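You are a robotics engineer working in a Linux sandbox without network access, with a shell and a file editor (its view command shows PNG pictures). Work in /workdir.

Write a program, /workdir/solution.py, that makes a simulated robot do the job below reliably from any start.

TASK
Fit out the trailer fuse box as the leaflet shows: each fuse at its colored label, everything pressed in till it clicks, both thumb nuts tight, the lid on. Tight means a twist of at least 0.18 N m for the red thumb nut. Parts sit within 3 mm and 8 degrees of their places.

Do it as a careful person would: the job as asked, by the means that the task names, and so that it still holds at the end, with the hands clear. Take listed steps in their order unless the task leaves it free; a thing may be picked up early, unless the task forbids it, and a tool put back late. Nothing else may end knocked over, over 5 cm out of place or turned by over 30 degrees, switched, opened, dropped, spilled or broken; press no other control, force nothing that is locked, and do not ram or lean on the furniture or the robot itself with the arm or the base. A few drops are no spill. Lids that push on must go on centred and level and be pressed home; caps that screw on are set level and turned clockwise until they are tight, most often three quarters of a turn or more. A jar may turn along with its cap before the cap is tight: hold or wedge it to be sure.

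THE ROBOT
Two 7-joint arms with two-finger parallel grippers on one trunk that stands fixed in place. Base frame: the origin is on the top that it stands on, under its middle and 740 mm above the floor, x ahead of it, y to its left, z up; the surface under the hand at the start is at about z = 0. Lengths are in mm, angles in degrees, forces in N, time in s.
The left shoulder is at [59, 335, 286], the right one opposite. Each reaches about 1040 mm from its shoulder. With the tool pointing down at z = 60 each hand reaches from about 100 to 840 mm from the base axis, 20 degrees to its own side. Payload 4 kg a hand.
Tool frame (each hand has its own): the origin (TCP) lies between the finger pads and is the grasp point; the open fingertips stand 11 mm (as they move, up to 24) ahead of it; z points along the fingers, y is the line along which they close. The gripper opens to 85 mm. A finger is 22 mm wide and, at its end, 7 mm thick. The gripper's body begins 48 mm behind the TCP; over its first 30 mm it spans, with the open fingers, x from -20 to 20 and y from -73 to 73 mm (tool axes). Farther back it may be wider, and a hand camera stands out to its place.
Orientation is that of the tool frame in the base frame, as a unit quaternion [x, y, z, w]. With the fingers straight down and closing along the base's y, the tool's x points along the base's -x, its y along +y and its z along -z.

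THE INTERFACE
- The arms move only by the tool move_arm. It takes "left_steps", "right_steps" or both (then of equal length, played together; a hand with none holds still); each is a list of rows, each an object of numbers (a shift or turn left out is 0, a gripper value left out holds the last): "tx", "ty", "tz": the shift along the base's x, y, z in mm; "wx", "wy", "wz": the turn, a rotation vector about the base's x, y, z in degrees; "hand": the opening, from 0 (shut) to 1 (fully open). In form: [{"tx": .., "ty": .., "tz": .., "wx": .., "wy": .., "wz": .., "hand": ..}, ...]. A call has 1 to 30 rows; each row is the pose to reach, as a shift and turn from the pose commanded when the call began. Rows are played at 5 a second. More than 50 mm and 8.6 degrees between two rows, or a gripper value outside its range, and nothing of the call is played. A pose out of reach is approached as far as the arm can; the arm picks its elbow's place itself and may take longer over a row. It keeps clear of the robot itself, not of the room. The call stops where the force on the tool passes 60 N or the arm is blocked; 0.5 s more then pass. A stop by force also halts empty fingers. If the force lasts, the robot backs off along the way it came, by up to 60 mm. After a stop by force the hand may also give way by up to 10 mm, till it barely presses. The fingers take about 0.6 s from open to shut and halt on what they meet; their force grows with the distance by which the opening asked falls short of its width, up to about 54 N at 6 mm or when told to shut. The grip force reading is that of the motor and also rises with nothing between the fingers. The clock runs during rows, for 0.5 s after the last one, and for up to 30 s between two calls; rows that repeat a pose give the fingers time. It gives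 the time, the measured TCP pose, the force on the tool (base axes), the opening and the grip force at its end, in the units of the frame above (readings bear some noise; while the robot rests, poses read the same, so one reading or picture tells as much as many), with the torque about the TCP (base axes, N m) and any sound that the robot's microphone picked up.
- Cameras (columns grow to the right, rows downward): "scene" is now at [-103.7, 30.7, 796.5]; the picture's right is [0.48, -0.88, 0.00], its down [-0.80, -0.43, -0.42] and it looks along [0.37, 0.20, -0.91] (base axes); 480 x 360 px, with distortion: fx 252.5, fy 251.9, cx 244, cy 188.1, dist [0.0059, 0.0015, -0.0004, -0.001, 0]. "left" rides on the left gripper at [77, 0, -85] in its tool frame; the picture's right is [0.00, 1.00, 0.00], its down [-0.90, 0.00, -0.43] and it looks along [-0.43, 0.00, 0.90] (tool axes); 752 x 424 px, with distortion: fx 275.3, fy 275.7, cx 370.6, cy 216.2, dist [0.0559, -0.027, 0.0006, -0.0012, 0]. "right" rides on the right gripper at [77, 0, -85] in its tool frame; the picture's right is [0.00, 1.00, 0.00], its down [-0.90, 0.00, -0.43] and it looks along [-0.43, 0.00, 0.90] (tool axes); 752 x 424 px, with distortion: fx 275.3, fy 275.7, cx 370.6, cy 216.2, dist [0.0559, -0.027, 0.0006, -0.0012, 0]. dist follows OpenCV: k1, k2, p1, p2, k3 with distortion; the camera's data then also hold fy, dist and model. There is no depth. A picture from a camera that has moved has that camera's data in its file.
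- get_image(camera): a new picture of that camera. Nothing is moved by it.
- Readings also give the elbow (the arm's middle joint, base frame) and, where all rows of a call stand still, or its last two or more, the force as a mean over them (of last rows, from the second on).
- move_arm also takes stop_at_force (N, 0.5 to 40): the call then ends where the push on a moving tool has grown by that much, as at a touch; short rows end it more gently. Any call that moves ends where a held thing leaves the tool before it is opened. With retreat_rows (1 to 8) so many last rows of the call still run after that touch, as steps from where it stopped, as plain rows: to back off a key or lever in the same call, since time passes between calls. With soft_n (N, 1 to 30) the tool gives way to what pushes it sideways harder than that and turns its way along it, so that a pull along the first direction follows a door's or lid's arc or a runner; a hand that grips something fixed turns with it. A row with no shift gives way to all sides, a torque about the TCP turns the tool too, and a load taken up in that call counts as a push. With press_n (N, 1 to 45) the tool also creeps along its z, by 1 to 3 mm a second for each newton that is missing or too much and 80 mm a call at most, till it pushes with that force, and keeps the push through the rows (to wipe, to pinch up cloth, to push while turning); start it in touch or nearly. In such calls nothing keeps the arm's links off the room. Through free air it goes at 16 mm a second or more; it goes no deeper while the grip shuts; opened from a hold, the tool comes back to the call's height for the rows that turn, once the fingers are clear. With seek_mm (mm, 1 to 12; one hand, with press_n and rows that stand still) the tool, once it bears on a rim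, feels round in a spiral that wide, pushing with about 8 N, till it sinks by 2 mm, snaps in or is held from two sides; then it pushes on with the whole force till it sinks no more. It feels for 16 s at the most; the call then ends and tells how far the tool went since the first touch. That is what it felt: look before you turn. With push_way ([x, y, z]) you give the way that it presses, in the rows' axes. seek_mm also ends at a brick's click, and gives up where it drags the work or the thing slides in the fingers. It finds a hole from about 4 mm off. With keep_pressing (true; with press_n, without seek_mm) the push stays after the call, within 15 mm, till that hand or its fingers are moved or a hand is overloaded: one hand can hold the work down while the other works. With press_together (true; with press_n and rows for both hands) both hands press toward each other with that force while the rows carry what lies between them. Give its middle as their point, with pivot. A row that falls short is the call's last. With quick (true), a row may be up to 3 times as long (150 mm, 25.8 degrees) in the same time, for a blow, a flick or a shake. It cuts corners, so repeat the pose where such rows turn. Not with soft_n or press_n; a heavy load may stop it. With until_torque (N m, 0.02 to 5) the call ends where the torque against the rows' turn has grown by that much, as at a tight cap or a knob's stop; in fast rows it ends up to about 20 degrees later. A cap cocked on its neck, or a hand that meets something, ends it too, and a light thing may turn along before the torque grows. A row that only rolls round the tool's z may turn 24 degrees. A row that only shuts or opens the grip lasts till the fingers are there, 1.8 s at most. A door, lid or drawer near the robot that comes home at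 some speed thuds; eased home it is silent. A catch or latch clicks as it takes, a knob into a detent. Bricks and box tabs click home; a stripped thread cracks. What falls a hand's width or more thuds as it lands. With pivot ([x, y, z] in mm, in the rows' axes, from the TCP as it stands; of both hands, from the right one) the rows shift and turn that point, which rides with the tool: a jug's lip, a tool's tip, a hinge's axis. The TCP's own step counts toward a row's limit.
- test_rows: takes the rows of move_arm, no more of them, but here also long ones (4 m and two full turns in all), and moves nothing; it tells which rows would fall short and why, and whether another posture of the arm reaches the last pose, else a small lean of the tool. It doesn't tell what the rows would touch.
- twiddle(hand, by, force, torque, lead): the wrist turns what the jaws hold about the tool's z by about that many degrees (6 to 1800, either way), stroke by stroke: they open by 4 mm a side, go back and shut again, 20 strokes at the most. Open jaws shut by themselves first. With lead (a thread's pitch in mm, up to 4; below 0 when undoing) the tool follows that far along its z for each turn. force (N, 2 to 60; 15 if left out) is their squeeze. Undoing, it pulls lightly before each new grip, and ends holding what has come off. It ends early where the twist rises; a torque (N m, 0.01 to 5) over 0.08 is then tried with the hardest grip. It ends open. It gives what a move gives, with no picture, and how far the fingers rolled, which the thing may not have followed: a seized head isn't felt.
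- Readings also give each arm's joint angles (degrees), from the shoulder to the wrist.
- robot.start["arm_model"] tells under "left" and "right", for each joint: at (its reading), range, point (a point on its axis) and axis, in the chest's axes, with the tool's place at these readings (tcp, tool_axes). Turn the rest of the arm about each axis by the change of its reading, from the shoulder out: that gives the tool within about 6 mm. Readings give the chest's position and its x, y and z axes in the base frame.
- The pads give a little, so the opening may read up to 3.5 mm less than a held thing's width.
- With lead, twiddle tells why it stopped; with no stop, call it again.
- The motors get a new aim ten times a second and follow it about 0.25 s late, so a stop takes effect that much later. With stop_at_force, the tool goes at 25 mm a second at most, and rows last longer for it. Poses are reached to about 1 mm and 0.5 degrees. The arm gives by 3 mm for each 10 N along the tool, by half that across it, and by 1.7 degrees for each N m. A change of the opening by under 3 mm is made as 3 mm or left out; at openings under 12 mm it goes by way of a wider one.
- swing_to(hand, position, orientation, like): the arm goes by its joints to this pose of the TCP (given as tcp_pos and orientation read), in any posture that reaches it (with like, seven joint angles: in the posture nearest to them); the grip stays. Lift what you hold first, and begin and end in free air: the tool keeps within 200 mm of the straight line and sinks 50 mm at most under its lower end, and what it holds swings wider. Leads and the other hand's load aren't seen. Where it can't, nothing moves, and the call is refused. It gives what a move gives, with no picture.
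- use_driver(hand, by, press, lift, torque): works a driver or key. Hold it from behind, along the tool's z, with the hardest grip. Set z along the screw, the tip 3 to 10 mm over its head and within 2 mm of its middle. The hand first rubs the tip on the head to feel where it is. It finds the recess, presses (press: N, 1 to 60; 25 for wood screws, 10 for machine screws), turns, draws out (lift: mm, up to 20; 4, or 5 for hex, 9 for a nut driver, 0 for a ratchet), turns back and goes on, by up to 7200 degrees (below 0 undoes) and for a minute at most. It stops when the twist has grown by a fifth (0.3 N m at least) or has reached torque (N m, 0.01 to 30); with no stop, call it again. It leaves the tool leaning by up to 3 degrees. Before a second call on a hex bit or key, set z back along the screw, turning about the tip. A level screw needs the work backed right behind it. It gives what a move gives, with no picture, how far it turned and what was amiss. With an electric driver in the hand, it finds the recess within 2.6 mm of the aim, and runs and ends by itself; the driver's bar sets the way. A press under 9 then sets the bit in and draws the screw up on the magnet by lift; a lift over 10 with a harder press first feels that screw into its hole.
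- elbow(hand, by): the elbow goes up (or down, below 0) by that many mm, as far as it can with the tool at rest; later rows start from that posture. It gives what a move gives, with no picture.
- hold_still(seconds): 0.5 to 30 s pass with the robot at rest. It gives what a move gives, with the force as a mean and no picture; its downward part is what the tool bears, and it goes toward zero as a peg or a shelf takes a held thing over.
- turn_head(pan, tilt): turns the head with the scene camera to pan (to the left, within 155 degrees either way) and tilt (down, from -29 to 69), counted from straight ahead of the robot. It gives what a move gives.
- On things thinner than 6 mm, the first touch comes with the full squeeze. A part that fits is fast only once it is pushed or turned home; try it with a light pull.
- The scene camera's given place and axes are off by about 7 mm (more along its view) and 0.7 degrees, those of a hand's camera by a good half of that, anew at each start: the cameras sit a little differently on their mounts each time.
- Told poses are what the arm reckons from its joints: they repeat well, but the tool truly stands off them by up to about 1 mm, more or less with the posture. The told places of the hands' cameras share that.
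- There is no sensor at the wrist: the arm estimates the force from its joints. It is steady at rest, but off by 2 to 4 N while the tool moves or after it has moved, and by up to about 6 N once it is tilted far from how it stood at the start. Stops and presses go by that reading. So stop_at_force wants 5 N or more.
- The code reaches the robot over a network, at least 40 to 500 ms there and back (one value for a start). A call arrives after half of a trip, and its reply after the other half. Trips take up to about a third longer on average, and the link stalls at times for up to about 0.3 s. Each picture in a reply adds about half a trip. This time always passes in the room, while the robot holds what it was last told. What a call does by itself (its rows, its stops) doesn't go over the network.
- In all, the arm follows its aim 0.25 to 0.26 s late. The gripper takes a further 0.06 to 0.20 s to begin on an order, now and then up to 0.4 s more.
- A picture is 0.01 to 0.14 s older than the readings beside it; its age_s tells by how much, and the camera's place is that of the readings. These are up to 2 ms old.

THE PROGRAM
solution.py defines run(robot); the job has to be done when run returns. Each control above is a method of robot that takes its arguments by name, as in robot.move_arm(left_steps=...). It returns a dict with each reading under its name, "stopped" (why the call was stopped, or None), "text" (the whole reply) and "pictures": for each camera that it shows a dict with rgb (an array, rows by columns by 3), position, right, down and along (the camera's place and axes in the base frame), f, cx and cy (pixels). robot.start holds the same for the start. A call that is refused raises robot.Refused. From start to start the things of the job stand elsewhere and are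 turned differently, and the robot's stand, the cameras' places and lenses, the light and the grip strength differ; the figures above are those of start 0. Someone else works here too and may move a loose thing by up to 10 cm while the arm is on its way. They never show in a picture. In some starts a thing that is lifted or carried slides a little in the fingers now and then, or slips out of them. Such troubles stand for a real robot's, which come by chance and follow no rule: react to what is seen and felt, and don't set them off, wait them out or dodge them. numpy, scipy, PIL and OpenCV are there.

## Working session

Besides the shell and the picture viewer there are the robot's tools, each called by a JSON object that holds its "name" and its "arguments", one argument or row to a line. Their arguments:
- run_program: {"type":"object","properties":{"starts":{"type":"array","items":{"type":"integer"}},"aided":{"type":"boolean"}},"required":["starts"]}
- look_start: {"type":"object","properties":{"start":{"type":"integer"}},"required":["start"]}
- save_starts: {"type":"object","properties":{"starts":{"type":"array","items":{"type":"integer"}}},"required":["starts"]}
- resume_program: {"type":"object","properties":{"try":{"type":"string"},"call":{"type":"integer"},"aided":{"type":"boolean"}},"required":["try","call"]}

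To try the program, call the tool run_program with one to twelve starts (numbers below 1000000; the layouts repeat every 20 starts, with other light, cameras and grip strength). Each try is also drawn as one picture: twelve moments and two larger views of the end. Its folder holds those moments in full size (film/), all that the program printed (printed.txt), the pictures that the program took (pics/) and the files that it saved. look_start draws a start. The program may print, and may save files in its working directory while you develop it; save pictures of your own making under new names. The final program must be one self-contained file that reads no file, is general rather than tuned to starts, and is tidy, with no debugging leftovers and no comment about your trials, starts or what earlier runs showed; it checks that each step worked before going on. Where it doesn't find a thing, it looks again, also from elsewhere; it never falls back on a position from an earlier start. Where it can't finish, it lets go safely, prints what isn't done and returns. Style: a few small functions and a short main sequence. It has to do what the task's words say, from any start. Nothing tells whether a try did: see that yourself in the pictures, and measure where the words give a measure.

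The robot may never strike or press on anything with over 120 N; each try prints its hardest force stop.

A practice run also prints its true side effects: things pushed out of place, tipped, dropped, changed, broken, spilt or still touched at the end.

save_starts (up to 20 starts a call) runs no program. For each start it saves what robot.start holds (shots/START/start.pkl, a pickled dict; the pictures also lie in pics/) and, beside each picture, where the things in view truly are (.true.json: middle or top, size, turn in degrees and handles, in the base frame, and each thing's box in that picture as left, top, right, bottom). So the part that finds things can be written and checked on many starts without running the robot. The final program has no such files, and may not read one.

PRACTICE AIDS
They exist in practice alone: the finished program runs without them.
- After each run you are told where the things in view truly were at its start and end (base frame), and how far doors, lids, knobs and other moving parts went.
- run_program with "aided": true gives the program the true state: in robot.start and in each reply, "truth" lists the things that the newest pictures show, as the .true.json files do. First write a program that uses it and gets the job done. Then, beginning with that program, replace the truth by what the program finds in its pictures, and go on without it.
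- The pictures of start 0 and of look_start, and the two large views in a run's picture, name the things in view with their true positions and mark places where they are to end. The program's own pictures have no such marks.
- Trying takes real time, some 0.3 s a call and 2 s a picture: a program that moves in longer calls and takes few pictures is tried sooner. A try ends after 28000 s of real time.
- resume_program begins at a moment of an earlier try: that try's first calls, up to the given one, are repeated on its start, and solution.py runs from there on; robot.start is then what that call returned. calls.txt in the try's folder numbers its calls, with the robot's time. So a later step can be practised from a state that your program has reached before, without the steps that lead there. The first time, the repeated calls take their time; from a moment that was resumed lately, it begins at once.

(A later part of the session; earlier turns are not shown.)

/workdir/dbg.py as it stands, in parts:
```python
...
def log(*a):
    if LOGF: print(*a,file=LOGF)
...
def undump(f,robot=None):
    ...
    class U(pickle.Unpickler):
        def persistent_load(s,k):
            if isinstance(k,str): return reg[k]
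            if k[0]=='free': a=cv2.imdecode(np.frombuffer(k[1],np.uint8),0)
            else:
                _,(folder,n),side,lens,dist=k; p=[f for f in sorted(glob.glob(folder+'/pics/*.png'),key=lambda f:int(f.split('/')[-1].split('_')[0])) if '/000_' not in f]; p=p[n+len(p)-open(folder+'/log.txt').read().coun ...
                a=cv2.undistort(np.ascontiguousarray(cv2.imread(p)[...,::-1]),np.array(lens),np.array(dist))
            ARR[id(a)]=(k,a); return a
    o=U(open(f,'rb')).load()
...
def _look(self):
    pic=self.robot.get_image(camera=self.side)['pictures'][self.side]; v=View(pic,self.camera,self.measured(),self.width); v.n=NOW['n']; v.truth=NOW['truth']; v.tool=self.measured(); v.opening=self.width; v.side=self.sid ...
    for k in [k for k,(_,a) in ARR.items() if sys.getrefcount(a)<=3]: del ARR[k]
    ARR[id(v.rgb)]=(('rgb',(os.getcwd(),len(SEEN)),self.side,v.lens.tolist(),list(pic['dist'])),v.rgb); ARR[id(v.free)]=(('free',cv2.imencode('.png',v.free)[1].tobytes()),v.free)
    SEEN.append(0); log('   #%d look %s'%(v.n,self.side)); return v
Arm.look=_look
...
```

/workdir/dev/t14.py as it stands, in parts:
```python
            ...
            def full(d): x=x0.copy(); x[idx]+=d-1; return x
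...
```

```bash
cd /workdir; ./lg 019_start0 8 | head -60; for s in 0 5 6 9; do echo == $s; grep -h "peek" runs/019_start$s/log.txt | sed 's/.*peek//; s/grip.*est/ /; s/  */ /g' | cut -c1-110; done
```

```text
STEP 8 blue at (-6, -80) call 276 clock 703.0 cpu 70
 < plan_pick ('right', 'shift', (49.0), '(415.6,-8.6,25.5 y-2 t165)')
 #277 707s swing r n0 -> [324.7 -107.7 110.3] F [0.8 0.7 1.7] w 17.6 
 #278 709s move_ r n6 -> [428.3 -8.9 73. ] F [0.9 -0.1 0.9] w 48.8 
 #280 711s move_ r n2 -> [428.3 -9.2 73.4] F [0.9 -0.2 0.9] w 48.8 
 #281 714s move_ r n3 {'stop_at_force': 12} -> [415.3 -8.4 25.5] F [1.2 1.3 1.5] w 48.8 
 #282 716s move_ r n2 -> [415.3 -8.5 25.4] F [1.2 0.9 1.9] w 32.8 
 #283 717s move_ r n2 -> [414.9 -8.5 75.9] F [0.9 -0.6 0.1] w 32.8 
 < pick right shift grip [-20.9 -5.7 4.5] est [409 -8 55] y-5 t90 | err [-0.7 -0.3 -0. ] true y178.0 t90
 > set_down 
 #284 719s move_ r n1 -> [423.8 -9.2 110.2] F [-0.4 1. 0.7] w 32.8 
 #285 723s swing r n0 -> [449.1 -34.4 109.7] F [1.6 -0.4 1.2] w 32.8 
 #286 724s move_ r n2 -> [449.8 -25.9 76.1] F [0.3 -1. 2.5] w 32.8 
 #287 727s move_ r n2 {'stop_at_force': 10} -> [449.8 -25.4 25.8] F [1.7 0.7 1.2] w 32.8 
 #288 728s move_ r n2 -> [449.8 -25.6 25.9] F [0.8 0.8 0.5] w 46.4 
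 #289 730s move_ r n2 -> [449.8 -38.9 74.5] F [1.1 0.1 0.7] w 46.4 
 < set_down 
 #290 733s move_ r n8 -> [475.8 -54.9 112.2] F [-0.6 0. 1.8] w 85.0 
 #292 735s move_ r n2 -> [475.8 -55.4 200.1] F [0.7 -1.8 0.3] w 85.0 
 #293 741s swing r n0 -> [446. -37.4 200. ] F [1.1 1.2 0.2] w 85.0 
 #294 743s move_ r n3 -> [445.8 -37.2 111.7] F [-0.5 -0.8 1. ] w 85.0 
 #296 744s move_ r n1 -> [445.7 -37.5 150. ] F [0.3 0.4 0.5] w 85.0 
 #297 749s swing r n0 -> [424.9 5.9 149.5] F [0.5 -1.6 1.6] w 85.0 
 #298 750s move_ r n2 -> [425.7 5.5 112.1] F [0.8 -1.3 2.2] w 85.0 
 < measure ('blue', True, 'est [450 -20 5] y-136 t90 | err [-0.1 -0.1 -0.5] true y91.0 t90')
 < plan_pick ('right', 'shift', (49.0), '(449.9,-20.1,22.8 y90 t180)')
 #300 753s move_ r n1 -> [424.9 5.8 150.9] F [0.5 -1. 0.8] w 85.0 
 #301 757s swing r n0 -> [449.8 -19.8 149.8] F [-0.3 0.2 1.5] w 85.0 
 #302 758s move_ r n3 -> [449.4 -20.2 72.7] F [0.8 -0.4 1.4] w 49.1 
 #304 760s move_ r n2 -> [449.4 -20.2 73. ] F [0.8 -0.2 1.4] w 49.1 
 #305 762s move_ r n3 {'stop_at_force': 12} -> [449.3 -19.4 22.7] F [0.5 0. 1.7] w 49.1 
 #306 764s move_ r n2 -> [449.3 -19.5 23.6] F [0.6 0.3 2.9] w 33.1 
 #307 765s move_ r n2 -> [449.3 -19.8 72.7] F [0.2 1. 0.3] w 33.1 
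 < pick right shift grip [-19.1 0.2 4.5] est [449 -20 54] y135 t90 | err [0.3 1.1 -0.4] true y91.0 t90
 > set_down 
 #308 768s move_ r n4 -> [449.7 -20.6 74.7] F [0.7 -0.3 2.2] w 33.1 
 #309 770s move_ r n2 {'stop_at_force': 10} -> [449.9 -19.5 24.4] F [0.1 -0.4 2.9] w 33.1 
 #310 772s move_ r n2 -> [449.9 -19.6 24.5] F [-0.1 -0.3 3. ] w 47.6 
 #311 773s move_ r n2 -> [449.8 -19.9 74.8] F [0.2 0.5 0.3] w 47.6 
 < set_down 
 #312 775s move_ r n2 -> [449.4 -20. 150. ] F [0.1 -0.5 1.4] w 47.6 
 #313 778s swing r n0 -> [426. 5.6 150.2] F [1.5 -1. -0.9] w 47.6 
 #314 779s move_ r n2 -> [425.5 6.1 112.2] F [1.2 0. 1.3] w 85.0 
 #316 781s move_ r n1 -> [425.6 5.6 150.4] F [1.3 0.8 -0.4] w 85.0 
 #317 786s swing r n0 -> [445.9 -37.1 150.1] F [1.6 0.3 2.4] w 85.0 
 #318 787s move_ r n2 -> [445.4 -37.3 111.6] F [0.6 0. 1.5] w 85.0 
 #320 789s move_ r n2 -> [446.2 -37.4 200.1] F [1.3 -2.1 0.9] w 85.0 
 #321 796s swing r n0 -> [476. -54.4 199.8] F [-1.1 0.4 1.3] w 85.0 
 #322 797s move_ r n3 -> [475.5 -54.3 111.9] F [0. -0.4 0.2] w 85.0 
 < measure ('blue', True, 'est [450 -21 5] y-168 t90 | err [-0.1 0.3 -0.5] true y90.0 t90')
 < plan_pick ('right', 'shift', (49.0), '(449.9,-20.7,22.8 y89 t180)')
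 #324 800s move_ r n2 -> [475.5 -54.7 200.4] F [1.3 -0.1 -0.7] w 85.0 
 #325 808s swing r n0 -> [449.8 -20.9 200.2] F [2.2 0.1 1. ] w 85.0 
 #326 810s move_ r n4 -> [449.8 -20.4 72.4] F [1.4 0. 2. ] w 49.1 
 #328 812s move_ r n2 -> [449.8 -20.4 72.7] F [2.1 -0.3 1.6] w 49.1 
 #329 815s move_ r n3 {'stop_at_force': 12} -> [449.5 -20.1 22.7] F [-0.1 -1.3 3. ] w 49.1 
 #330 816s move_ r n2 -> [450. -20. 23.5] F [-1. -0.8 4.4] w 32.8 
 #331 818s move_ r n2 -> [449.6 -20.3 73. ] F [-0.5 0.7 0.2] w 32.8 
 < pick right shift grip [-19. 0.4 4.5] est [450 -21 54] y0 t90 | err [0.6 0.3 -0. ] true y90.0 t90
 > set_down 
== 0
 left fit [295 349 62] y0 t0 | err [-0. -0.3 1.3] true y-90.0 t0 seat y0
 left fit [295 296 64] y0 t0 | err [-0.1 -0.5 -0.6] true y-89.0 t2 seat y0
 left fit [295 245 63] y0 t0 | err [-0.3 -0.2 -0.4] true y-90.0 t1 seat y0
 left fit [295 193 62] y0 t0 | err [ 0.3 -0.1 0.3] true y-90.0 t1 seat y0
 right fit [244 351 60] y0 t0 | err [-0.2 0.5 0.5] true y-90.0 t1 seat y0
 right fit [244 310 59] y0 t0 | err [-0.3 -0.1 -0.6] true y-90.0 t0 seat y0
 right fit [244 270 65] y0 t0 | err [ 0.5 1. -0.5] true y-90.0 t0 seat y0
 right fit [244 230 59] y-0 t0 | err [-0.4 0. -0.5] true y-90.0 t0 seat y0
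 right fit [202 350 59] y-0 t0 | err [ 0.4 -0.1 -0.6] true y-90.0 t0 seat y0
 right fit [202 310 59] y-0 t0 | err [ 0. -0.8 0.1] true y90.0 t0 seat y0
 right fit [202 270 59] y-0 t0 | err [-0.6 0.1 -0.9] true y-90.0 t1 seat y0
 right fit [203 230 59] y0 t0 | err [-0.1 0.2 -0.6] true y-90.0 t0 seat y0
 right fit [202 190 65] y0 t0 | err [ 0.4 0.2 -0.3] true y-90.0 t0 seat y0
 right fit [249 120 50] y-90 t0 | err [-0.6 -0. -0.7] true y-90.0 t0 seat y-90
 left fit [281 121 54] y135 t0 | err [ 74.8 220.7 22.1] true y-90.0 t0 seat y135
 left fit [281 121 61] y135 t0 | err [0.1 0.7 0.2] true y-114.0 t0 seat y135
 left fit [280 120 61] y135 t0 | err [ 0.3 0.5 -0.3] true y-115.0 t0 seat y135
 right fit [219 120 54] y90 t0 | err [-0.3 0.3 -0.1] true y-56.0 t0 seat y90
 left fit [249.6 270.3 108. ] no truth seat y0
== 5
 left fit [396 298 62] y-0 t0 | err [1. 0.1 0.5] true y-90.0 t1 seat y-0
 right fit [396 247 64] y-0 t0 | err [ 1.1 0.7 -0.1] true y-98.0 t1 seat y0
 left fit [396 194 63] y-0 t0 | err [0. 0. 0.6] true y-90.0 t0 seat y-0
 left fit [396 142 62] y-0 t0 | err [ 1.1 -0.2 1.3] true y-90.0 t1 seat y-0
 left fit [344 300 60] y-0 t0 | err [ 0.2 0.1 -0.3] true y-90.0 t0 seat y-0
 left fit [344 260 60] y180 t0 | err [ 0.2 -1. -0.2] true y90.0 t0 seat y180
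 right fit [344 221 64] y-0 t0 | err [0.4 1.8 0.3] true y-90.0 t0 seat y0
 left fit [344 180 59] y0 t0 | err [-0.1 -0.8 1.1] true y90.0 t0 seat y-0
 left fit [345 140 59] y0 t0 | err [-0.5 0.3 0.2] true y90.0 t0 seat y-0
 left fit [303 301 60] y180 t0 | err [ 0.1 -0.5 -0.4] true y90.0 t0 seat y180
 left fit [303 221 60] y0 t0 | err [-0.2 0.5 -0.3] true y-90.0 t0 seat y-0
 left fit [303 180 60] y-0 t0 | err [-0.1 0. -0.3] true y90.0 t0 seat y-0
 left fit [303 140 64] y-0 t0 | err [ 0.1 -0.1 -0.1] true y-90.0 t0 seat y-0
 left fit [350 70 51] y-90 t0 | err [-0.6 -0.1 1.7] true y90.0 t0 seat y-90
 left fit [381 70 54] y135 t0 | err [-0.1 0.2 -0.3] true y-150.0 t0 seat y135
 left fit [319 70 54] y135 t0 | err [-61.8 0.3 11.9] true y-158.0 t0 seat y135
 left fit [350.2 220.3 108. ] no truth seat y-0
== 6
 left fit [395 348 62] y-0 t0 | err [-1.5 0.5 -1. ] true y-90.0 t1 seat y-0
 left fit [396 296 64] y0 t0 | err [-0.4 0.3 0.2] true y-89.0 t2 seat y-0
 right fit [395 245 62] y-0 t0 | err [-0.9 -0.3 5.2] true y-90.0 t0 seat y0
 right fit [395 245 62] y-0 t0 | err [-0.1 -0.4 4.3] true y-90.0 t3 seat y0
 left fit [395 193 62] y-0 t0 | err [-0.7 0.5 0.2] true y-90.0 t0 seat y-0
 left fit [344 350 59] y-0 t0 | err [0.3 0.1 0.2] true y-90.0 t0 seat y-0
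 left fit [344 310 60] y-0 t0 | err [ 0. -0.7 -0.1] true y-90.0 t0 seat y-0
 right fit [344 270 64] y0 t0 | err [-0. 0.3 0.1] true y-90.0 t0 seat y0
 left fit [344 230 59] y0 t0 | err [-0.2 0.4 0.5] true y90.0 t1 seat y-0
 left fit [344 190 60] y0 t0 | err [ 0.5 0. -0.3] true y90.0 t0 seat y-0
 left fit [303 350 59] y0 t0 | err [-0.4 -0.1 -0.6] true y-90.0 t0 seat y-0
 right fit [302 310 59] y-0 t0 | err [-0.7 -0.5 -0.8] true y-90.0 t0 seat y0
 right fit [303 271 60] y-0 t0 | err [-0.4 -0.5 -0.5] true y-90.0 t0 seat y0
 right fit [302 231 59] y0 t0 | err [-0.6 -0.4 0. ] true y-90.0 t0 seat y0
 right fit [303 191 65] y0 t0 | err [-0.2 0.8 2.9] true y-90.0 t0 seat y0
 right fit [350 120 50] y-90 t0 | err [-0.4 -0.7 -0.7] true y-90.0 t0 seat y-90
 right fit [380 121 54] y135 t0 | err [ 73.2 220.8 21.9] true y-90.0 t0 seat y135
 right fit [318 120 54] y0 t0 | err [-0.6 -0.9 -0.4] true y-14.0 t0 seat y0
 left fit [349.8 270.1 107.3] no truth seat y-0
== 9
 left fit [396 -53 63] y0 t0 | err [-0.5 0.4 -0.4] true y-90.0 t0 seat y-0
 left fit [ 396 -104 65] y-0 t0 | err [-0.1 0.8 0.7] true y-90.0 t1 seat y-0
 left fit [ 396 -156 63] y-0 t0 | err [-0.5 -0.3 -0.1] true y-90.0 t0 seat y-0
 left fit [ 396 -156 62] y-0 t0 | err [-0.4 0.1 -4. ] true y-89.0 t3 seat y-0
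```

View /workdir/runs/019_start6/film.png

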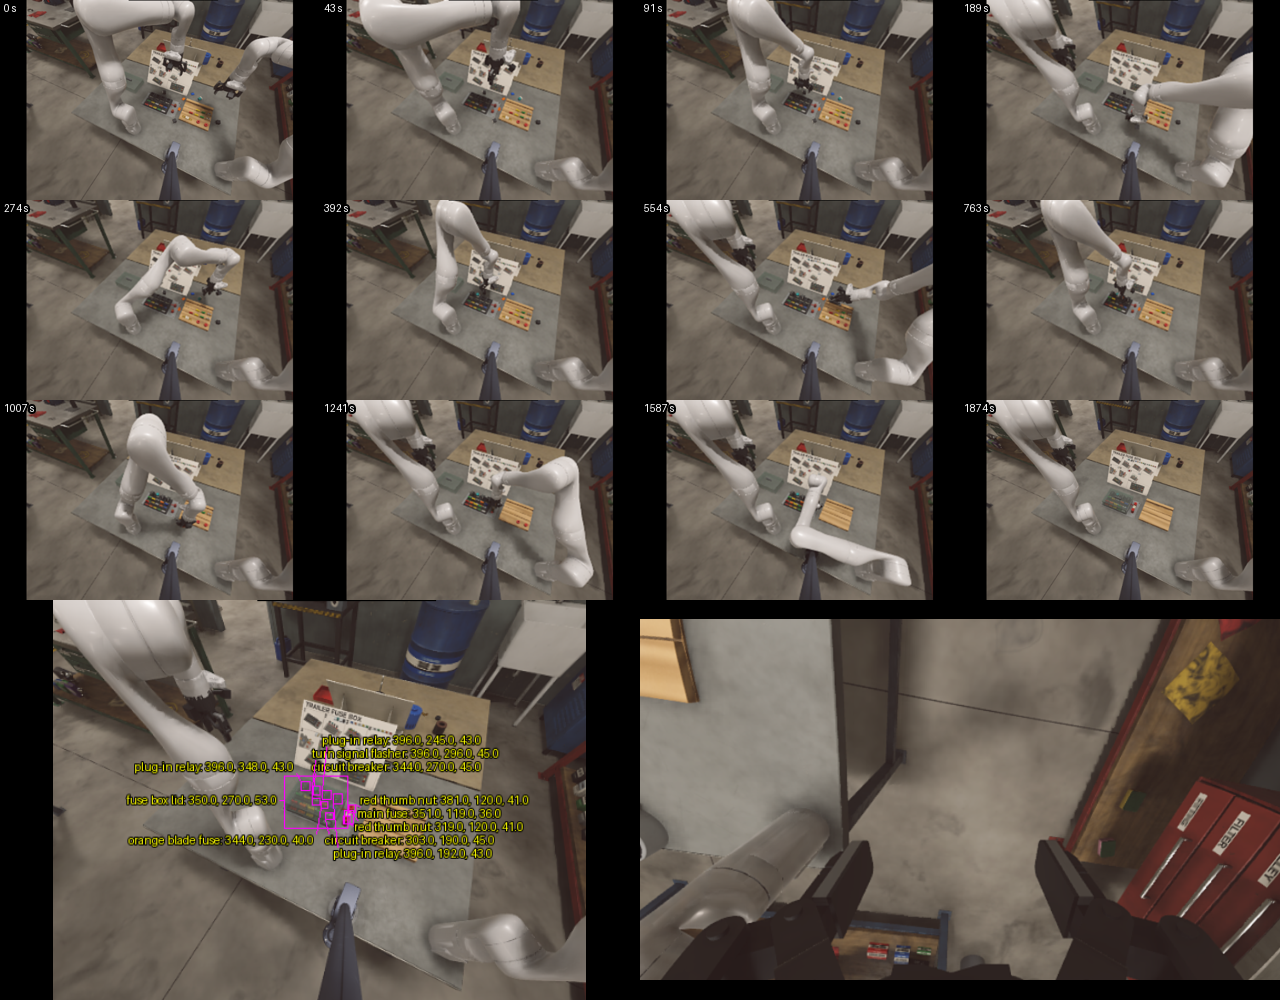

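```bash
cd /workdir; python - <<'E'
s=open('dbg.py').read()
s=s.replace("""                _,(folder,n),side,lens,dist=k; p=[f for f in sorted(glob.glob(folder+'/pics/*.png'),key=lambda f:int(f.split('/')[-1].split('_')[0])) if '/000_' not in f]; p=p[n+len(p)-open(folder+'/log.txt').read().count(' look ')]
                a=cv2.undistort(np.ascontiguousarray(cv2.imread(p)[...,::-1]),np.array(lens),np.array(dist))
""","""                p='%s/v_%04d.bin'%k[1]; a=cv2.imdecode(np.fromfile(p,np.uint8),1) if os.path.exists(p) else np.full((424,752,3),128,np.uint8)
""")
s=s.replace("    SEEN.append(0);","    cv2.imencode('.png',v.rgb)[1].tofile('v_%04d.bin'%len(SEEN)); SEEN.append(0);")
open('dbg.py','w').write(s)
E
grep -A20 "< get_bearings" runs/019_start0/log.txt | cut -c1-60 | paste - - ; ./lg 019_start0 15 | cut -c1-330 | head -70
```

```text
 < get_bearings 	      breaker (260.2,-161.6,22.0 y1 t0) m1
      green (260.0,-115.8,22.0 y1 t0) m1	      yellow (260.0,-69.3,22.0 y1 t0) m1
      red (260.0,-23.6,22.0 y0 t0) m1	      breaker (304.9,-161.7,22.0 y0 t0) m1
      green (305.1,-116.0,22.0 y1 t0) m1	      yellow (304.8,-70.3,22.0 y1 t0) m1
      orange (304.7,22.9,22.0 y-1 t0) m1	      main fuse (206.7,-9.8,22.0 y-0 t0) m0
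      nut (206.7,-159.7,22.0 y104 t0) m0	      nut (206.9,-99.7,22.0 y-176 t0) m0
      flasher (413.6,-129.6,14.0 y-96 t90) m0	      orange (342.1,69.2,4.5 y-48 t90) m0
      blue (412.7,-14.1,5.8 y178 t92) m0	      lid (200.0,656.0,0.0 y135 t0) m0
      relay (424.7,-67.6,14.0 y91 t90) m0	      relay (387.0,-234.9,28.5 y-20 t175) m0
STEP 0 relay at (47, 78) call 57 clock 170.5 cpu 39	 > examine 
 > travel ('right', '(371.2,-67.7,112.0 y180 t180)')	
STEP 15 thumb nut at (31, -150) call 919 clock 2111.7 cpu 155
 #920 2113s move_ r n1 -> [251.1 121.6 110. ] F [-0.2 0.9 1.5] w 30.8 
 #921 2117s swing r n0 -> [202.9 -140.7 112.2] F [1.3 3.6 2.8] w 30.8 
 #922 2119s move_ r n1 -> [203.1 -140.6 112.3] F [0.3 3.4 3.1] w 84.6 
 #924 2127s swing r n0 -> [237. -134.7 111.8] F [0.6 1.1 0.1] w 84.6 
 #925 2128s move_ r n1 -> [237. -134.7 111.8] F [0.7 1.1 0. ] w 84.6 
 #927 2136s swing r n0 -> [225.9 -166.4 111.9] F [-0.5 2.3 1.4] w 84.6 
 #928 2136s move_ r n1 -> [225.8 -166.4 111.9] F [-0.6 2.3 1.5] w 84.6 
 < measure ('nut', True, 'est [206 -160 32] y106 t0 | err [-0. -59.8 -0.4] true y-90.0 t0')
 < measure ('nut', True, 'est [206 -100 32] y162 t0 | err [0.1 0.5 -0.4] true y-90.0 t0')
 < plan_pick ('left', 'fit', 43, '(206.0,-159.8,50.4 y-164 t180)')
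 #930 2144s swing r n0 -> [290. -600.4 330.3] F [2.6 1.7 1. ] w 84.6 
 #931 2145s move_ r n1 -> [290.1 -600.2 330.1] F [2.5 1.6 0.8] w 84.6 
 #932 2152s swing l n0 -> [205.6 -159.8 199.5] F [2.2 0.5 -0.1] w 85.0 
 #933 2153s move_ l n4 -> [206.4 -159.9 99.9] F [0.9 -0.7 0.2] w 42.9 
 #935 2155s move_ l n2 -> [205.9 -160.1 100.2] F [1.2 -0.4 -1. ] w 42.9 
 #936 2158s move_ l n3 {'stop_at_force': 12} -> [206.1 -159.8 50.2] F [2.8 1.8 0.3] w 42.9 
 #937 2159s move_ l n2 -> [206.1 -159.9 50.6] F [2.8 1.9 0.5] w 25.7 
 #938 2161s move_ l n2 -> [206.1 -159.7 100.6] F [1.2 0.3 -0.6] w 25.7 
 < pick left fit grip [0. -0.1 28.6] est [206 -160 82] y107 t0 | err [0.1 -59.7 49.5] true y-90.0 t0
 #939 2162s move_ l n1 -> [205.5 -159.7 109.8] F [1.2 1.5 -0.9] w 25.7 
 #940 2164s swing l n0 -> [280.6 121.4 109.7] F [2. 0.6 -0.2] w 25.7 
 #941 2166s move_ l n2 -> [281. 120.7 92.9] F [0.8 0.5 0.9] w 25.7 
 #942 2167s move_ l n2 {'stop_at_force': 12} -> [280.8 120.8 73.1] F [0.3 2. 0.7] w 25.7 
 < peek left fit grip [0. -0.1 28.6] est [281 121 54] y135 t0 | err [74.8 220.7 22.1] true y-90.0 t0 seat y135
 > settle 
 #944 2171s move_ l n12 {'press_n': 8} -> [281.2 120.1 68.3] F [-0.3 0.3 8.5] M [-0.35, 0.14, 0.01] w 25.7 
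 #945 2172s swing l n0 -> [281.3 120.1 68.3] F [0.2 0.5 0.5] w 25.7 
 < settle True
 #946 2234s twidd l n0 -> [281. 120. 67.8] F [1.3 0. 0.6] M [-0.45, 0.25, 0.04] w 37.8 ['fingers rolled: 860.0', 'strokes: 6']
 #947 2295s twidd l n0 -> [281. 119.7 68. ] F [0.7 -0.4 -0.7] M [-0.19, 0.04, 0.11] w 37.8 ['fingers rolled: 720.0', 'strokes: 5']
 #948 2324s twidd l n0 -> [280.8 120. 68. ] F [1.6 2.9 3.8] M [-0.61, 0.67, 0.06] w 25.0 STOP the force on the tool passed its limit at 60 N (the readings ['stopped: the force on the tool pa
 #949 2325s swing l n0 -> [280.8 120. 68. ] F [1.8 1.6 0.4] w 25.0 
 > recover 
 #950 2326s swing r n0 -> [290.1 -600.2 330.1] F [2.3 1.5 1.3] w 84.6 
 #951 2327s swing l n0 -> [280.8 120. 68. ] F [2.3 0.8 0.4] w 25.0 
 #952 2328s move_ l n2 -> [280.8 120. 68. ] F [2.5 0.7 0.4] w 25.0 
 #953 2330s move_ l n3 -> [280.1 120.4 71.8] F [2.9 0. -1.2] w 25.0 STOP the force on the tool passed its limit at 68 N (the readings 
 #954 2331s swing l n0 -> [280.1 120.4 71.8] F [2.5 0. 0.5] w 25.0 
 < recover 
 #955 2332s move_ l n1 -> [280.4 120.5 109.7] F [0.6 0.9 0.6] w 0.0 STOP the held thing left the tool; the commanded pose is now the 
 #956 2333s swing l n0 -> [280.2 120.5 109.7] F [0.5 0.9 0.5] w 0.0 
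 ! travel stopped in row 1 (left hand): the held thing left the tool; the commanded pose is now the measured one
 > recover 
 #957 2334s swing r n0 -> [290.1 -600.2 330.1] F [2.1 1.7 1.9] w 84.6 
 #958 2335s swing l n0 -> [280.2 120.5 109.7] F [0.5 0.9 0.7] w 0.0 
 #959 2336s move_ l n2 -> [280.2 120.5 109.7] F [0.5 0.9 0.6] w 0.0 
 #960 2337s move_ l n2 -> [280.2 120.5 109.7] F [0.6 0.9 0.6] w 10.1 
 #961 2338s move_ l n2 -> [280.7 120.4 159.6] F [2.9 1.6 -0.6] w 10.1 
 #962 2343s swing l n0 -> [242.7 106.6 229.7] F [1.2 -0.5 0.8] w 10.1 
 #963 2345s move_ l n1 -> [242.6 106.8 229.5] F [1.1 -0.6 0.7] w 85.0 
 #965 2353s swing l n0 -> [317.8 106.4 229.9] F [0.2 0. 0.8] w 85.0 
 #966 2354s move_ l n1 -> [317.8 106.5 229.9] F [0.2 0.1 0.6] w 85.0 
 #968 2360s swing l n0 -> [287.4 159.8 230.4] F [2.4 -0.5 1.7] w 85.0 
 #969 2361s move_ l n1 -> [287.4 159.8 230.3] F [2.5 -0.4 1.7] w 85.0 
 < recover 
 < plan_pick ('left', 'fit', 43, '(206.1,-99.5,50.4 y-108 t180)')
 #971 2373s swing l n0 -> [206.1 -99.5 109.9] F [0.6 0.3 1.3] w 85.0 
 #972 2374s move_ l n2 -> [206. -99.9 100.7] F [0.2 0.7 0.6] w 42.9 
 #974 2376s move_ l n2 -> [206. -99.9 100.6] F [0.6 1.1 0.5] w 42.9 
 #975 2379s move_ l n3 {'stop_at_force': 12} -> [205.9 -99.5 50.6] F [2.2 0.7 0. ] w 42.9 
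 #976 2381s move_ l n2 -> [205.8 -99.3 50.5] F [1.9 0.8 0.4] w 25.4 
 #977 2382s move_ l n2 -> [206.4 -99.6 100.4] F [2.1 1.4 0.6] w 25.4 
 < pick left fit grip [-0. -0. 28.5] est [206 -100 81] y161 t0 | err [0.4 0.5 -0.5] true y-89.0 t0
 #978 2383s move_ l n1 -> [205.9 -98.7 110.2] F [1.5 1.8 -0.4] w 25.4 
 #979 2386s swing l n0 -> [281.1 120.9 110.2] F [2.7 -0.3 0.6] w 25.4 
 #980 2388s move_ l n2 -> [281.2 120.6 92.8] F [2.2 0.8 -0.1] w 25.4 
 #981 2389s move_ l n2 {'stop_at_force': 12} -> [280.8 120.9 80.1] F [1.7 -0.6 1.9] w 25.4 STOP the force on the tool changed by as much as was asked; the c 
 #982 2390s swing l n0 -> [281.1 120.7 80.1] F [2. -0.7 1.1] w 25.4 
 < peek left fit grip [-0. -0. 28.5] est [281 121 61] y135 t0 | err [0.1 0.7 0.2] true y-114.0 t0 seat y135
```

```bash
cd /workdir; grep -h "twidd" runs/019_start[056]/log.txt | sed 's/  */ /g' | cut -c1-420; sed -n '/#983 /,/#1113 /p' runs/019_start0/log.txt | grep "STOP\|STEP\| ! " | sed 's/  */ /g'| cut -c1-170; ./lg 019_start6 17 | tail -22
```

```text
 #946 2234s twidd l n0 -> [281. 120. 67.8] F [1.3 0. 0.6] M [-0.45, 0.25, 0.04] w 37.8 ['fingers rolled: 860.0', 'strokes: 6']
 #947 2295s twidd l n0 -> [281. 119.7 68. ] F [ 0.7 -0.4 -0.7] M [-0.19, 0.04, 0.11] w 37.8 ['fingers rolled: 720.0', 'strokes: 5']
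 #948 2324s twidd l n0 -> [280.8 120. 68. ] F [1.6 2.9 3.8] M [-0.61, 0.67, 0.06] w 25.0 STOP the force on the tool passed its limit at 60 N (the readings ['stopped: the force on the tool passed its limit at 60 N (the readings are from after the stop); the commanded pose is now the measured one', 'fingers rolled: 270.0', 'strokes: 3']
 #1076 2662s twidd r n0 -> [219. 120.4 67.7] F [ 1. -1.3 1.4] M [0.03, -0.14, 0.11] w 40.2 ['fingers rolled: 840.0', 'strokes: 7']
 #1077 2727s twidd r n0 -> [219.1 120.4 66.9] F [1.6 0.2 0.8] M [-0.26, 0.26, -0.07] w 37.8 ['fingers rolled: 860.0', 'strokes: 6']
 #1078 2778s twidd r n0 -> [218.8 120.1 66.7] F [1. 1. 1.7] M [-0.26, 0.15, 0.11] w 37.1 STOP the twist at the wrist rose to the torque asked for ['fingers rolled: 399.0', 'strokes: 5', 'stopped: the twist at the wrist rose to the torque asked for']
 #624 1589s twidd l n0 -> [381.1 70.1 66.9] F [ 0. -0.9 -1.5] M [0.01, -0.19, 0.17] w 37.5 ['fingers rolled: 660.0', 'strokes: 6']
 #625 1650s twidd l n0 -> [380.9 70.4 67. ] F [ 2.1 0.6 -2.8] M [-0.18, 0.21, 0.16] w 37.5 ['fingers rolled: 720.0', 'strokes: 5']
 #626 1712s twidd l n0 -> [381. 70.1 66.7] F [ 0.2 1.4 -2.4] M [-0.23, -0.1, 0.1] w 37.5 ['fingers rolled: 720.0', 'strokes: 5']
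 #627 1733s twidd l n0 -> [381. 70.3 67.1] F [ 0.5 0.4 -0.7] M [-0.14, -0.07, 0.04] w 37.5 STOP the twist at the wrist rose to the torque asked for ['fingers rolled: 11.0', 'strokes: 2', 'stopped: the twist at the wrist rose to the torque asked for']
 #654 1872s twidd l n0 -> [318.8 69.6 66.8] F [ 0.7 0.1 -3.5] M [-0.1, 0.03, 0.04] w 37.5 ['fingers rolled: 750.0', 'strokes: 9']
 #655 1937s twidd l n0 -> [318.5 70.3 66.9] F [ 1.9 -0.4 -2.5] M [-0.02, 0.18, 0.07] w 37.5 ['fingers rolled: 820.0', 'strokes: 6']
 #656 1991s twidd l n0 -> [319.6 70. 66.7] F [ 0.9 -1.3 -3. ] M [0.07, 0.01, 0.1] w 38.1 STOP the twist at the wrist rose to the torque asked for ['fingers rolled: 501.0', 'strokes: 5', 'stopped: the twist at the wrist rose to the torque asked for']
 #562 1373s twidd r n0 -> [380.6 120.2 66.6] F [-0.8 0.4 -0.2] M [0.22, -0.09, 0.09] w 38.9 ['fingers rolled: 796.0', 'strokes: 7']
 #563 1443s twidd r n0 -> [381. 119.3 67.2] F [-0.3 1. -0.8] M [0.1, -0.19, 0.07] w 37.5 ['fingers rolled: 740.0', 'strokes: 6']
 #564 1497s twidd r n0 -> [380.9 120.4 66.6] F [-0.4 0.5 1.1] M [0.07, -0.18, -0.12] w 37.5 STOP the twist at the wrist rose to the torque asked for ['fingers rolled: 516.0', 'strokes: 5', 'stopped: the twist at the wrist rose to the torque asked for']
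 #582 1587s twidd r n0 -> [318.6 120.2 66.4] F [-0.2 1.7 0.2] M [-0.08, -0.15, 0.05] w 37.2 ['fingers rolled: 471.0', 'strokes: 8']
 #583 1646s twidd r n0 -> [319.5 120.8 67. ] F [ 0.8 1.7 -2. ] M [-0.13, -0.04, -0.03] w 40.0 ['fingers rolled: 318.0', 'strokes: 7']
 #584 1714s twidd r n0 -> [319.6 119.7 67. ] F [ 0.1 0.3 -0.8] M [0.06, -0.11, 0.05] w 39.5 ['fingers rolled: 660.0', 'strokes: 7']
 #585 1778s twidd r n0 -> [318.7 120.1 66.8] F [-1.4 1.1 0. ] M [-0.08, -0.3, -0.05] w 37.5 ['fingers rolled: 492.0', 'strokes: 7']
 #586 1794s twidd r n0 -> [318.8 120.3 66.9] F [ 0.1 1. -0.7] M [-0.07, -0.03, 0.0] w 37.5 STOP the twist at the wrist rose to the torque asked for ['fingers rolled: 46.0', 'strokes: 2', 'stopped: the twist at the wrist rose to the torque asked for']
 #993 2421s move_ l n2 {'stop_at_force': 12} -> [280. 120.7 79.6] F [1. 0.1 1.3] w 25.4 STOP the force on the tool changed by as much as was asked; the c 
STEP 16 thumb nut at (-31, -150) call 1003 clock 2449.8 cpu 161
 #1027 2508s move_ r n2 -> [280.6 120.9 61. ] F [ 0.4 -1.7 4.1] w 27.3 STOP the arm was blocked; the commanded pose is now the measured 
 ! pick stopped in row 2 (right hand): the arm was blocked; the commanded pose is now the measured one
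 #1032 2514s move_ r n3 -> [280.6 120.9 61.4] F [ 1. -0.5 2. ] w 26.9 STOP the arm was blocked; the commanded pose is now the measured 
 #1034 2517s move_ r n2 -> [280.9 120.9 61.8] F [ 1.1 -0.6 2.1] w 26.9 STOP the arm was blocked; the commanded pose is now the measured 
 ! travel stopped in row 2 (right hand): the arm was blocked; the commanded pose is now the measured one
 #1039 2524s move_ r n3 -> [280.9 121. 62.6] F [ 1.1 -1.9 3.1] w 26.9 STOP the arm was blocked; the commanded pose is now the measured 
 #1041 2527s move_ r n1 -> [278.9 121.4 69.9] F [-0.4 -1.1 3.2] w 25.4 STOP the arm was blocked; the commanded pose is now the measured 
 ! travel stopped in row 1 (right hand): the arm was blocked; the commanded pose is now the measured one
 ! set_down stopped in row 1 (right hand): the arm was blocked; the commanded pose is now the measured one
 #1046 2533s move_ r n3 -> [282.2 127.9 118.6] F [0.5 1.4 2.2] w 0.0 STOP the held thing left the tool; the commanded pose is now the 
 #1078 2778s twidd r n0 -> [218.8 120.1 66.7] F [1. 1. 1.7] M [-0.26, 0.15, 0.11] w 37.1 STOP the twist at the wrist rose to the torque asked for ['fingers rolled: 399.0'
STEP 17 lid call 1081 clock 2781.0 cpu 170
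 #605 1841s move_ l n2 -> [435.7 620.2 84.2] F [-0.1 3.3 1. ] w 14.0 
 #606 1842s move_ l n2 -> [435.4 619.5 134. ] F [-0.3 1.6 -3.6] w 14.0 
 < pick left fit grip [-0. -0. 84.2] est [435.5 619.4 87.8] no truth
 #607 1843s move_ l n2 -> [435.4 620.2 199.9] F [0.6 2.3 -4.2] w 14.0 
 #608 1850s swing l n0 -> [350.2 269.9 200.2] F [-0.5 2.9 -2.2] w 14.0 
 #609 1851s move_ l n2 -> [350.3 270.5 174.2] F [-0.1 1.9 -2.9] w 14.0 
 #610 1853s move_ l n2 {'stop_at_force': 12} -> [349.8 270.1 153.5] F [0.9 3. -0.8] w 14.0 
 < peek left fit grip [-0. -0. 84.2] est [349.8 270.1 107.3] no truth seat y-0
 #612 1856s move_ l n1 {'stop_at_force': 15} -> [350.2 270.5 110.1] F [0.6 2.9 -3.2] w 14.0 
 > settle 
 #613 1859s move_ l n12 {'press_n': 12} -> [350.3 270.2 99.4] F [-1.3 3.6 10.9] M [-0.4, 0.29, 0.06] w 14.0 
 #614 1860s swing l n0 -> [349.9 270.3 99.5] F [0.7 2.4 -2.6] w 14.0 
 < settle True
 > press_home 
 #615 1865s move_ l n25 {'press_n': 45} -> [349.7 270. 97.3] F [-1. 2.4 45. ] M [0.11, 0.14, 0.04] w 14.0 HEARD snap 
 #616 1866s swing l n0 -> [349.8 270. 97.2] F [0.8 3.5 -3.3] w 14.0 
 < press_home True
 #617 1868s move_ l n2 -> [349.7 270. 97.1] F [-0.2 3.4 0.2] w 23.2 
 #618 1869s move_ l n2 -> [349.2 270.7 147.7] F [-0.5 3.4 -0.7] w 23.2 
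 #619 1872s swing l n0 -> [289.3 600.8 330.5] F [0.5 2.7 -0.1] w 23.2 
 #620 1874s move_ l n1 -> [289.9 600. 330. ] F [0.9 2.8 0. ] w 85.1 
END call 620 clock 1873.5 cpu 99
```

```bash
cd /workdir; grep -n "twiddle" runs/019_start0/calls.txt | head -3 | cut -c1-300; ./lg 019_start5 10 | grep -v "swing\|n[0-9] ->.*w 8[45]" | head -24 | cut -c1-150; echo; ./lg 019_start6 2 | grep -v "swing" | sed -n '1,200p' | grep -v "^ #[0-9]* [0-9]*s move_ . n[0-9]* ->" | cut -c1-170
```

```text
946:946 2234.5 s twiddle
947:947 2294.9 s twiddle
948:948 2324.0 s twiddle
STEP 10 orange at (-47, 40) call 431 clock 1099.5 cpu 87
 < measure ('orange', True, 'est [364 92 12] y22 t101 | err [-0.2 -0.2 -0.1] true y-74.0 t101')
 < plan_pick ('left', 'shift', (40.0), '(359.3,90.0,36.2 y-73 t169)')
 #442 1130s move_ l n2 -> [350.1 87.1 85.5] F [1.5 -0.3 -4. ] w 40.9 
 #444 1131s move_ l n2 -> [350.1 87.2 85.5] F [2.4 0.3 -2.4] w 40.9 
 #445 1134s move_ l n3 {'stop_at_force': 12} -> [359.4 90.3 35.9] F [0.7 -1.3 -1.4] w 40.9 
 #446 1136s move_ l n2 -> [355.2 89.5 36.1] F [-6.5 -1.4 -1.7] w 21.3 
 ! pick the fingers didn't get hold of it
 > recover 
 #448 1138s move_ l n2 -> [355.2 89.6 36. ] F [-1. 0.9 -0.7] w 30.5 
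 #449 1140s move_ l n2 -> [346. 86.7 85.5] F [0.9 0.2 -2.2] w 30.5 
 < recover 
 #451 1142s move_ l n1 -> [341.8 84.6 110.4] F [1.9 -0.9 -1.5] w 30.5 
 < measure ('orange', True, 'est [365 93 12] y24 t102 | err [0.4 -0.4 0.4] true y-75.0 t102')
 < plan_pick ('left', 'shift', (44.0), '(360.9,90.5,36.7 y-75 t168)')
 #462 1177s move_ l n2 -> [351.2 85.8 85.8] F [-0.3 0.1 -2.6] w 44.0 
 #464 1179s move_ l n2 -> [350.3 87. 85.3] F [0.6 2. -3.4] w 44.0 
 #465 1182s move_ l n3 {'stop_at_force': 12} -> [360.3 90.7 36.9] F [-0.7 1.3 -2.6] w 44.0 
 #466 1184s move_ l n2 -> [355.8 90.4 36.4] F [-7.4 0.1 -1.6] w 20.7 
 ! pick the fingers didn't get hold of it
 > recover 
 #468 1186s move_ l n2 -> [355.8 90.4 36.3] F [0.3 1.2 -3.1] w 29.7 
 #469 1187s move_ l n2 -> [346.7 87.1 85.7] F [-0.1 1. -1.1] w 29.7 
 < recover 

STEP 2 relay at (47, -26) call 139 clock 368.5 cpu 49
 < measure ('relay', True, 'est [469 266 14] y-73 t90 | err [-0.3 0.6 0. ] true y-177.0 t90')
 < plan_pick ('left', 'hand over', (47.0), '(463.9,264.2,29.0 y17 t180)')
 #153 409s move_ l n3 {'stop_at_force': 12} -> [463.8 264.4 29.1] F [1. 1.8 0.5] w 47.3 
 < pick left hand over grip [-1.5 -15.2 2.4] est [469 265 64] y-72 t90 | err [0.2 0.2 0.2] true y-65.0 t90
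 > hand_over 
 < check_hold 0.35 0.37 [-0.4 -0.9 0.1][-1.4 -0. 0. ] left hand over grip [-1.5 -15.2 2.4] est [410 -14 143] y-180 t45 | err [0.1 -0.3 1.4] true y91.0 t45
 #164 432s move_ r n2 {'stop_at_force': 12} -> [408.3 -33.6 162.9] F [-0.7 1.7 0. ] w 44.0 
 #174 452s move_ r n2 {'stop_at_force': 12} -> [396.5 244.8 90. ] F [0.6 0.8 0.9] w 28.0 
 < peek right fit grip [0. 0. 35.3] est [395 245 62] y-0 t0 | err [-0.9 -0.3 5.2] true y-90.0 t0 seat y0
 > press_home 
 #176 458s move_ r n25 {'press_n': 45} -> [398.5 244.4 78.9] F [1.4 -1.3 45.1] M [-0.13, 0.23, 0.27] w 28.0 
 < press_home False
 > recover 
 < recover 
 #186 473s move_ r n2 {'stop_at_force': 12} -> [396.4 244.5 90.1] F [-0.9 1.5 0.9] w 28.0 
 < peek right fit grip [0. 0. 35.3] est [395 245 62] y-0 t0 | err [-0.1 -0.4 4.3] true y-90.0 t3 seat y0
 > settle 
 #188 476s move_ r n12 {'press_n': 14} -> [396.2 243.5 77.9] F [-2. -0.5 13.7] M [-0.04, -0.19, -0.02] w 28.0 
 #190 495s move_ r n2 {'press_n': 14, 'seek_mm': 5} -> [397.2 242.5 76.3] F [-6.3 7.8 6.5] M [0.29, 0.62, 0.07] w 28.0 ['the right tool went since the first touch: [0.8, 
 < settle False
 > press_home 
 #192 502s move_ r n25 {'press_n': 45} -> [395.8 244.4 74.3] F [0.5 0.5 0. ] w 28.0 STOP the arm was blocked; the commanded pose is now the measured HEARD snap 
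 < press_home True
```

```bash
cd /workdir; ./lg 019_start9 2 | sed -n '/peek/,$p' | head -64 | cut -c1-150;  ./lg 019_start9 2 | grep " ! \|Error\|line"| cut -c1-150
```

```text
 < peek left fit grip [0. 0. 35.3] est [396 -156 63] y-0 t0 | err [-0.5 -0.3 -0.1] true y-90.0 t0 seat y-0
 > press_home 
 #235 642s move_ l n25 {'press_n': 45} -> [397.7 -156.8 74.3] F [0.4 1.5 45.8] M [0.0, 0.22, 0.08] w 28.1 
 #236 645s move_ l n11 -> [397.8 -156.9 74.3] F [0.2 2. 47.5] M [0.05, 0.28, 0.06] w 28.1 
 #237 648s move_ l n11 -> [397.9 -157. 74.1] F [-0.2 1.9 49.1] M [0.2, 0.27, 0.15] w 28.1 
 #238 651s move_ l n11 -> [398. -157. 74.] F [-1. 3. 50.2] M [0.14, 0.22, 0.16] w 28.1 
 #239 654s move_ l n11 -> [397.9 -156.7 73.6] F [-2.5 3.5 52.7] M [0.34, 0.16, 0.1] w 28.1 
 #240 655s swing l n0 -> [397.9 -156.6 73.5] F [-1.3 -0.1 1.4] w 28.1 
 < press_home False
 #241 656s move_ l n2 -> [397.9 -156.6 73.4] F [-1.6 -0.1 0.6] w 37.4 
 #242 658s move_ l n2 -> [398.4 -155.7 123.5] F [-0.6 0.9 -1.8] w 37.4 
 #243 659s move_ l n4 -> [397.5 -155.6 123.4] F [-1.7 1. -1. ] w 0.0 
 #244 660s move_ l n2 -> [397.4 -155.5 97.4] F [-2.1 1.9 2.1] w 0.0 
 > press_home 
 #245 666s move_ l n25 {'press_n': 45} -> [399.6 -155.9 89.2] F [-0.7 2.4 43.7] M [-0.12, -0.05, 0.14] w 0.0 
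 #246 669s move_ l n11 -> [399.7 -155.9 89.2] F [-2.1 3.5 46.7] M [-0.1, -0.07, 0.17] w 0.0 
 #247 672s move_ l n11 -> [399.7 -155.9 89.2] F [-2.1 4. 49. ] M [-0.1, 0.05, 0.29] w 0.0 
 #248 676s move_ l n11 -> [399.8 -155.9 89.2] F [-2.6 5.3 50.6] M [-0.13, -0.04, 0.32] w 0.0 
 #249 678s move_ l n11 -> [399.8 -155.9 89.1] F [-2.6 4.8 53.3] M [0.04, 0.05, 0.21] w 0.0 
 #250 680s swing l n0 -> [399.9 -155.8 89.5] F [-1.6 1.8 4.1] w 0.0 
 < press_home False
 #251 681s move_ l n2 -> [399.9 -155.9 139. ] F [-0.9 -0.5 -0.4] w 0.0 
 > recover 
 #252 682s swing l n0 -> [400.1 -156.3 138.9] F [-1.2 -1.4 -0.1] w 0.0 
 #253 683s move_ l n2 -> [400.1 -156.2 138.9] F [-1.2 -1.4 0. ] w 10.1 
 #254 684s move_ l n2 -> [403.8 -156.3 189.1] F [-1.2 -0.3 0. ] w 10.1 
 #255 686s swing r n0 -> [289.7 -599.6 330.3] F [0. -0.5 -0.2] w 84.6 
 < recover 
 < plan_pick ('left', 'fit', 44, '(396.8,-156.1,70.3 y-0 t180)')
 #256 689s move_ l n3 -> [396.5 -156. 120.7] F [-0.5 1.3 0.8] w 44.1 
 #258 690s move_ l n2 -> [397.7 -157.4 119.8] F [-1.2 -0.8 0.9] w 44.1 
 #259 693s move_ l n3 {'stop_at_force': 12} -> [397.7 -157.4 69.9] F [-2.1 -0.9 1. ] w 44.1 
 #260 695s move_ l n2 -> [397.9 -156.5 70.4] F [-2.2 2.8 -0.6] w 28.5 
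 #261 696s move_ l n2 -> [397. -157.6 119.4] F [-0.6 0.7 1. ] w 28.5 
 < pick left fit grip [0.2 0. 35.4] est [395 -157 92] y-2 t0 | err [-0.7 0.6 -4.5] true y-91.0 t3
 #262 698s move_ l n4 -> [396.7 -156.1 110.3] F [-2.2 0.2 0.4] w 28.5 
 #263 700s move_ l n2 {'stop_at_force': 12} -> [397.2 -156. 89.9] F [-0.9 -1. -0.2] w 28.5 
 < peek left fit grip [0.2 0. 35.4] est [396 -156 62] y-0 t0 | err [-0.4 0.1 -4. ] true y-89.0 t3 seat y-0
 > settle 
 #265 703s move_ l n12 {'press_n': 14} -> [397.6 -156.4 72.8] F [-2.2 0.7 12. ] M [0.22, -0.09, 0.05] w 28.5 
 #266 704s swing l n0 -> [397.6 -156.4 72.8] F [-0.6 -0.4 1.2] w 28.5 
 < settle True
 > press_home 
 #267 710s move_ l n25 {'press_n': 45} -> [399. -153.4 68. ] F [0.5 0.5 44.2] M [0.28, -0.12, 0.34] w 28.1 
 #268 713s move_ l n11 -> [399.1 -153.2 67.8] F [-0.8 2.2 45.7] M [0.3, -0.21, 0.07] w 28.1 
 #269 716s move_ l n11 -> [399.2 -153.2 67.6] F [-0.9 3.7 47.8] M [0.02, 0.22, -0.05] w 28.1 
 #270 719s move_ l n11 -> [399. -153.1 67.5] F [-1.3 2.6 50.1] M [0.22, 0.31, -0.07] w 28.1 
 #271 722s move_ l n11 -> [399. -153.2 67.4] F [-1.7 5.3 52.3] M [-0.05, 0.22, -0.08] w 28.1 
 #272 723s swing l n0 -> [399. -153. 67.3] F [-0.6 0.4 0.8] w 28.1 
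 < press_home False
 #273 725s move_ l n2 -> [399. -153.1 67.3] F [-0.7 0.2 0.4] w 37.4 
 #274 726s move_ l n2 -> [402.7 -146.7 116.7] F [-2.3 1.2 -0.1] w 37.4 
 #275 728s move_ l n4 -> [398.3 -152.7 116.8] F [-0.9 -0.1 1.4] w 0.0 
 #276 729s move_ l n2 -> [398.6 -153.1 97.2] F [-1.2 0.9 1.3] w 0.0 
 > press_home 
 #277 734s move_ l n25 {'press_n': 45} -> [397.9 -152.9 87.2] F [-3.2 1.9 46.1] M [0.01, -0.21, 0.06] w 0.0 
 #278 738s move_ l n11 -> [397.6 -153. 87.1] F [-4. 2.4 48.1] M [0.09, -0.28, 0.15] w 0.0 
 #279 740s move_ l n11 -> [397.5 -153. 87. ] F [-4.3 3. 49.2] M [0.1, -0.19, 0.12] w 0.0 
 #280 744s move_ l n11 -> [397.5 -153. 87. ] F [-5.9 4.2 51.2] M [0.03, -0.37, 0.19] w 0.0 
 #281 746s move_ l n11 -> [397.6 -153. 87. ] F [-6.5 5.4 52.6] M [-0.02, -0.39, 0.19] w 0.0 
 #282 748s swing l n0 -> [397.5 -153. 87.4] F [-1.8 -0.5 2.9] w 0.0 
 < press_home False
 #283 749s move_ l n2 -> [397.5 -152.7 137.4] F [0.5 0.5 -0.9] w 0.0 
 > recover 
 ! pick stopped in row 2 (left hand): the arm was blocked; the commanded pose is now the measured one
 ! travel there is no free way for the arm
 ! travel there is no free way for the arm
 ! travel there is no free way for the arm
 File "solution.py", line 1459, in run
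 File "solution.py", line 1318, in attempt
 File "solution.py", line 1270, in plug_in
 File "solution.py", line 1440, in bring
 File "solution.py", line 1211, in bring
 File "solution.py", line 1176, in fetch
 File "solution.py", line 1159, in take
 File "solution.py", line 918, in find
 File "solution.py", line 1417, in g
 File "solution.py", line 907, in examine
 File "solution.py", line 1417, in g
 File "solution.py", line 865, in likely_spots
 File "solution.py", line 446, in patches
 File "solution.py", line 298, in middle_of
 File "solution.py", line 298, in <genexpr>
IndexError: index 0 is out of bounds for axis 0 with size 0
```

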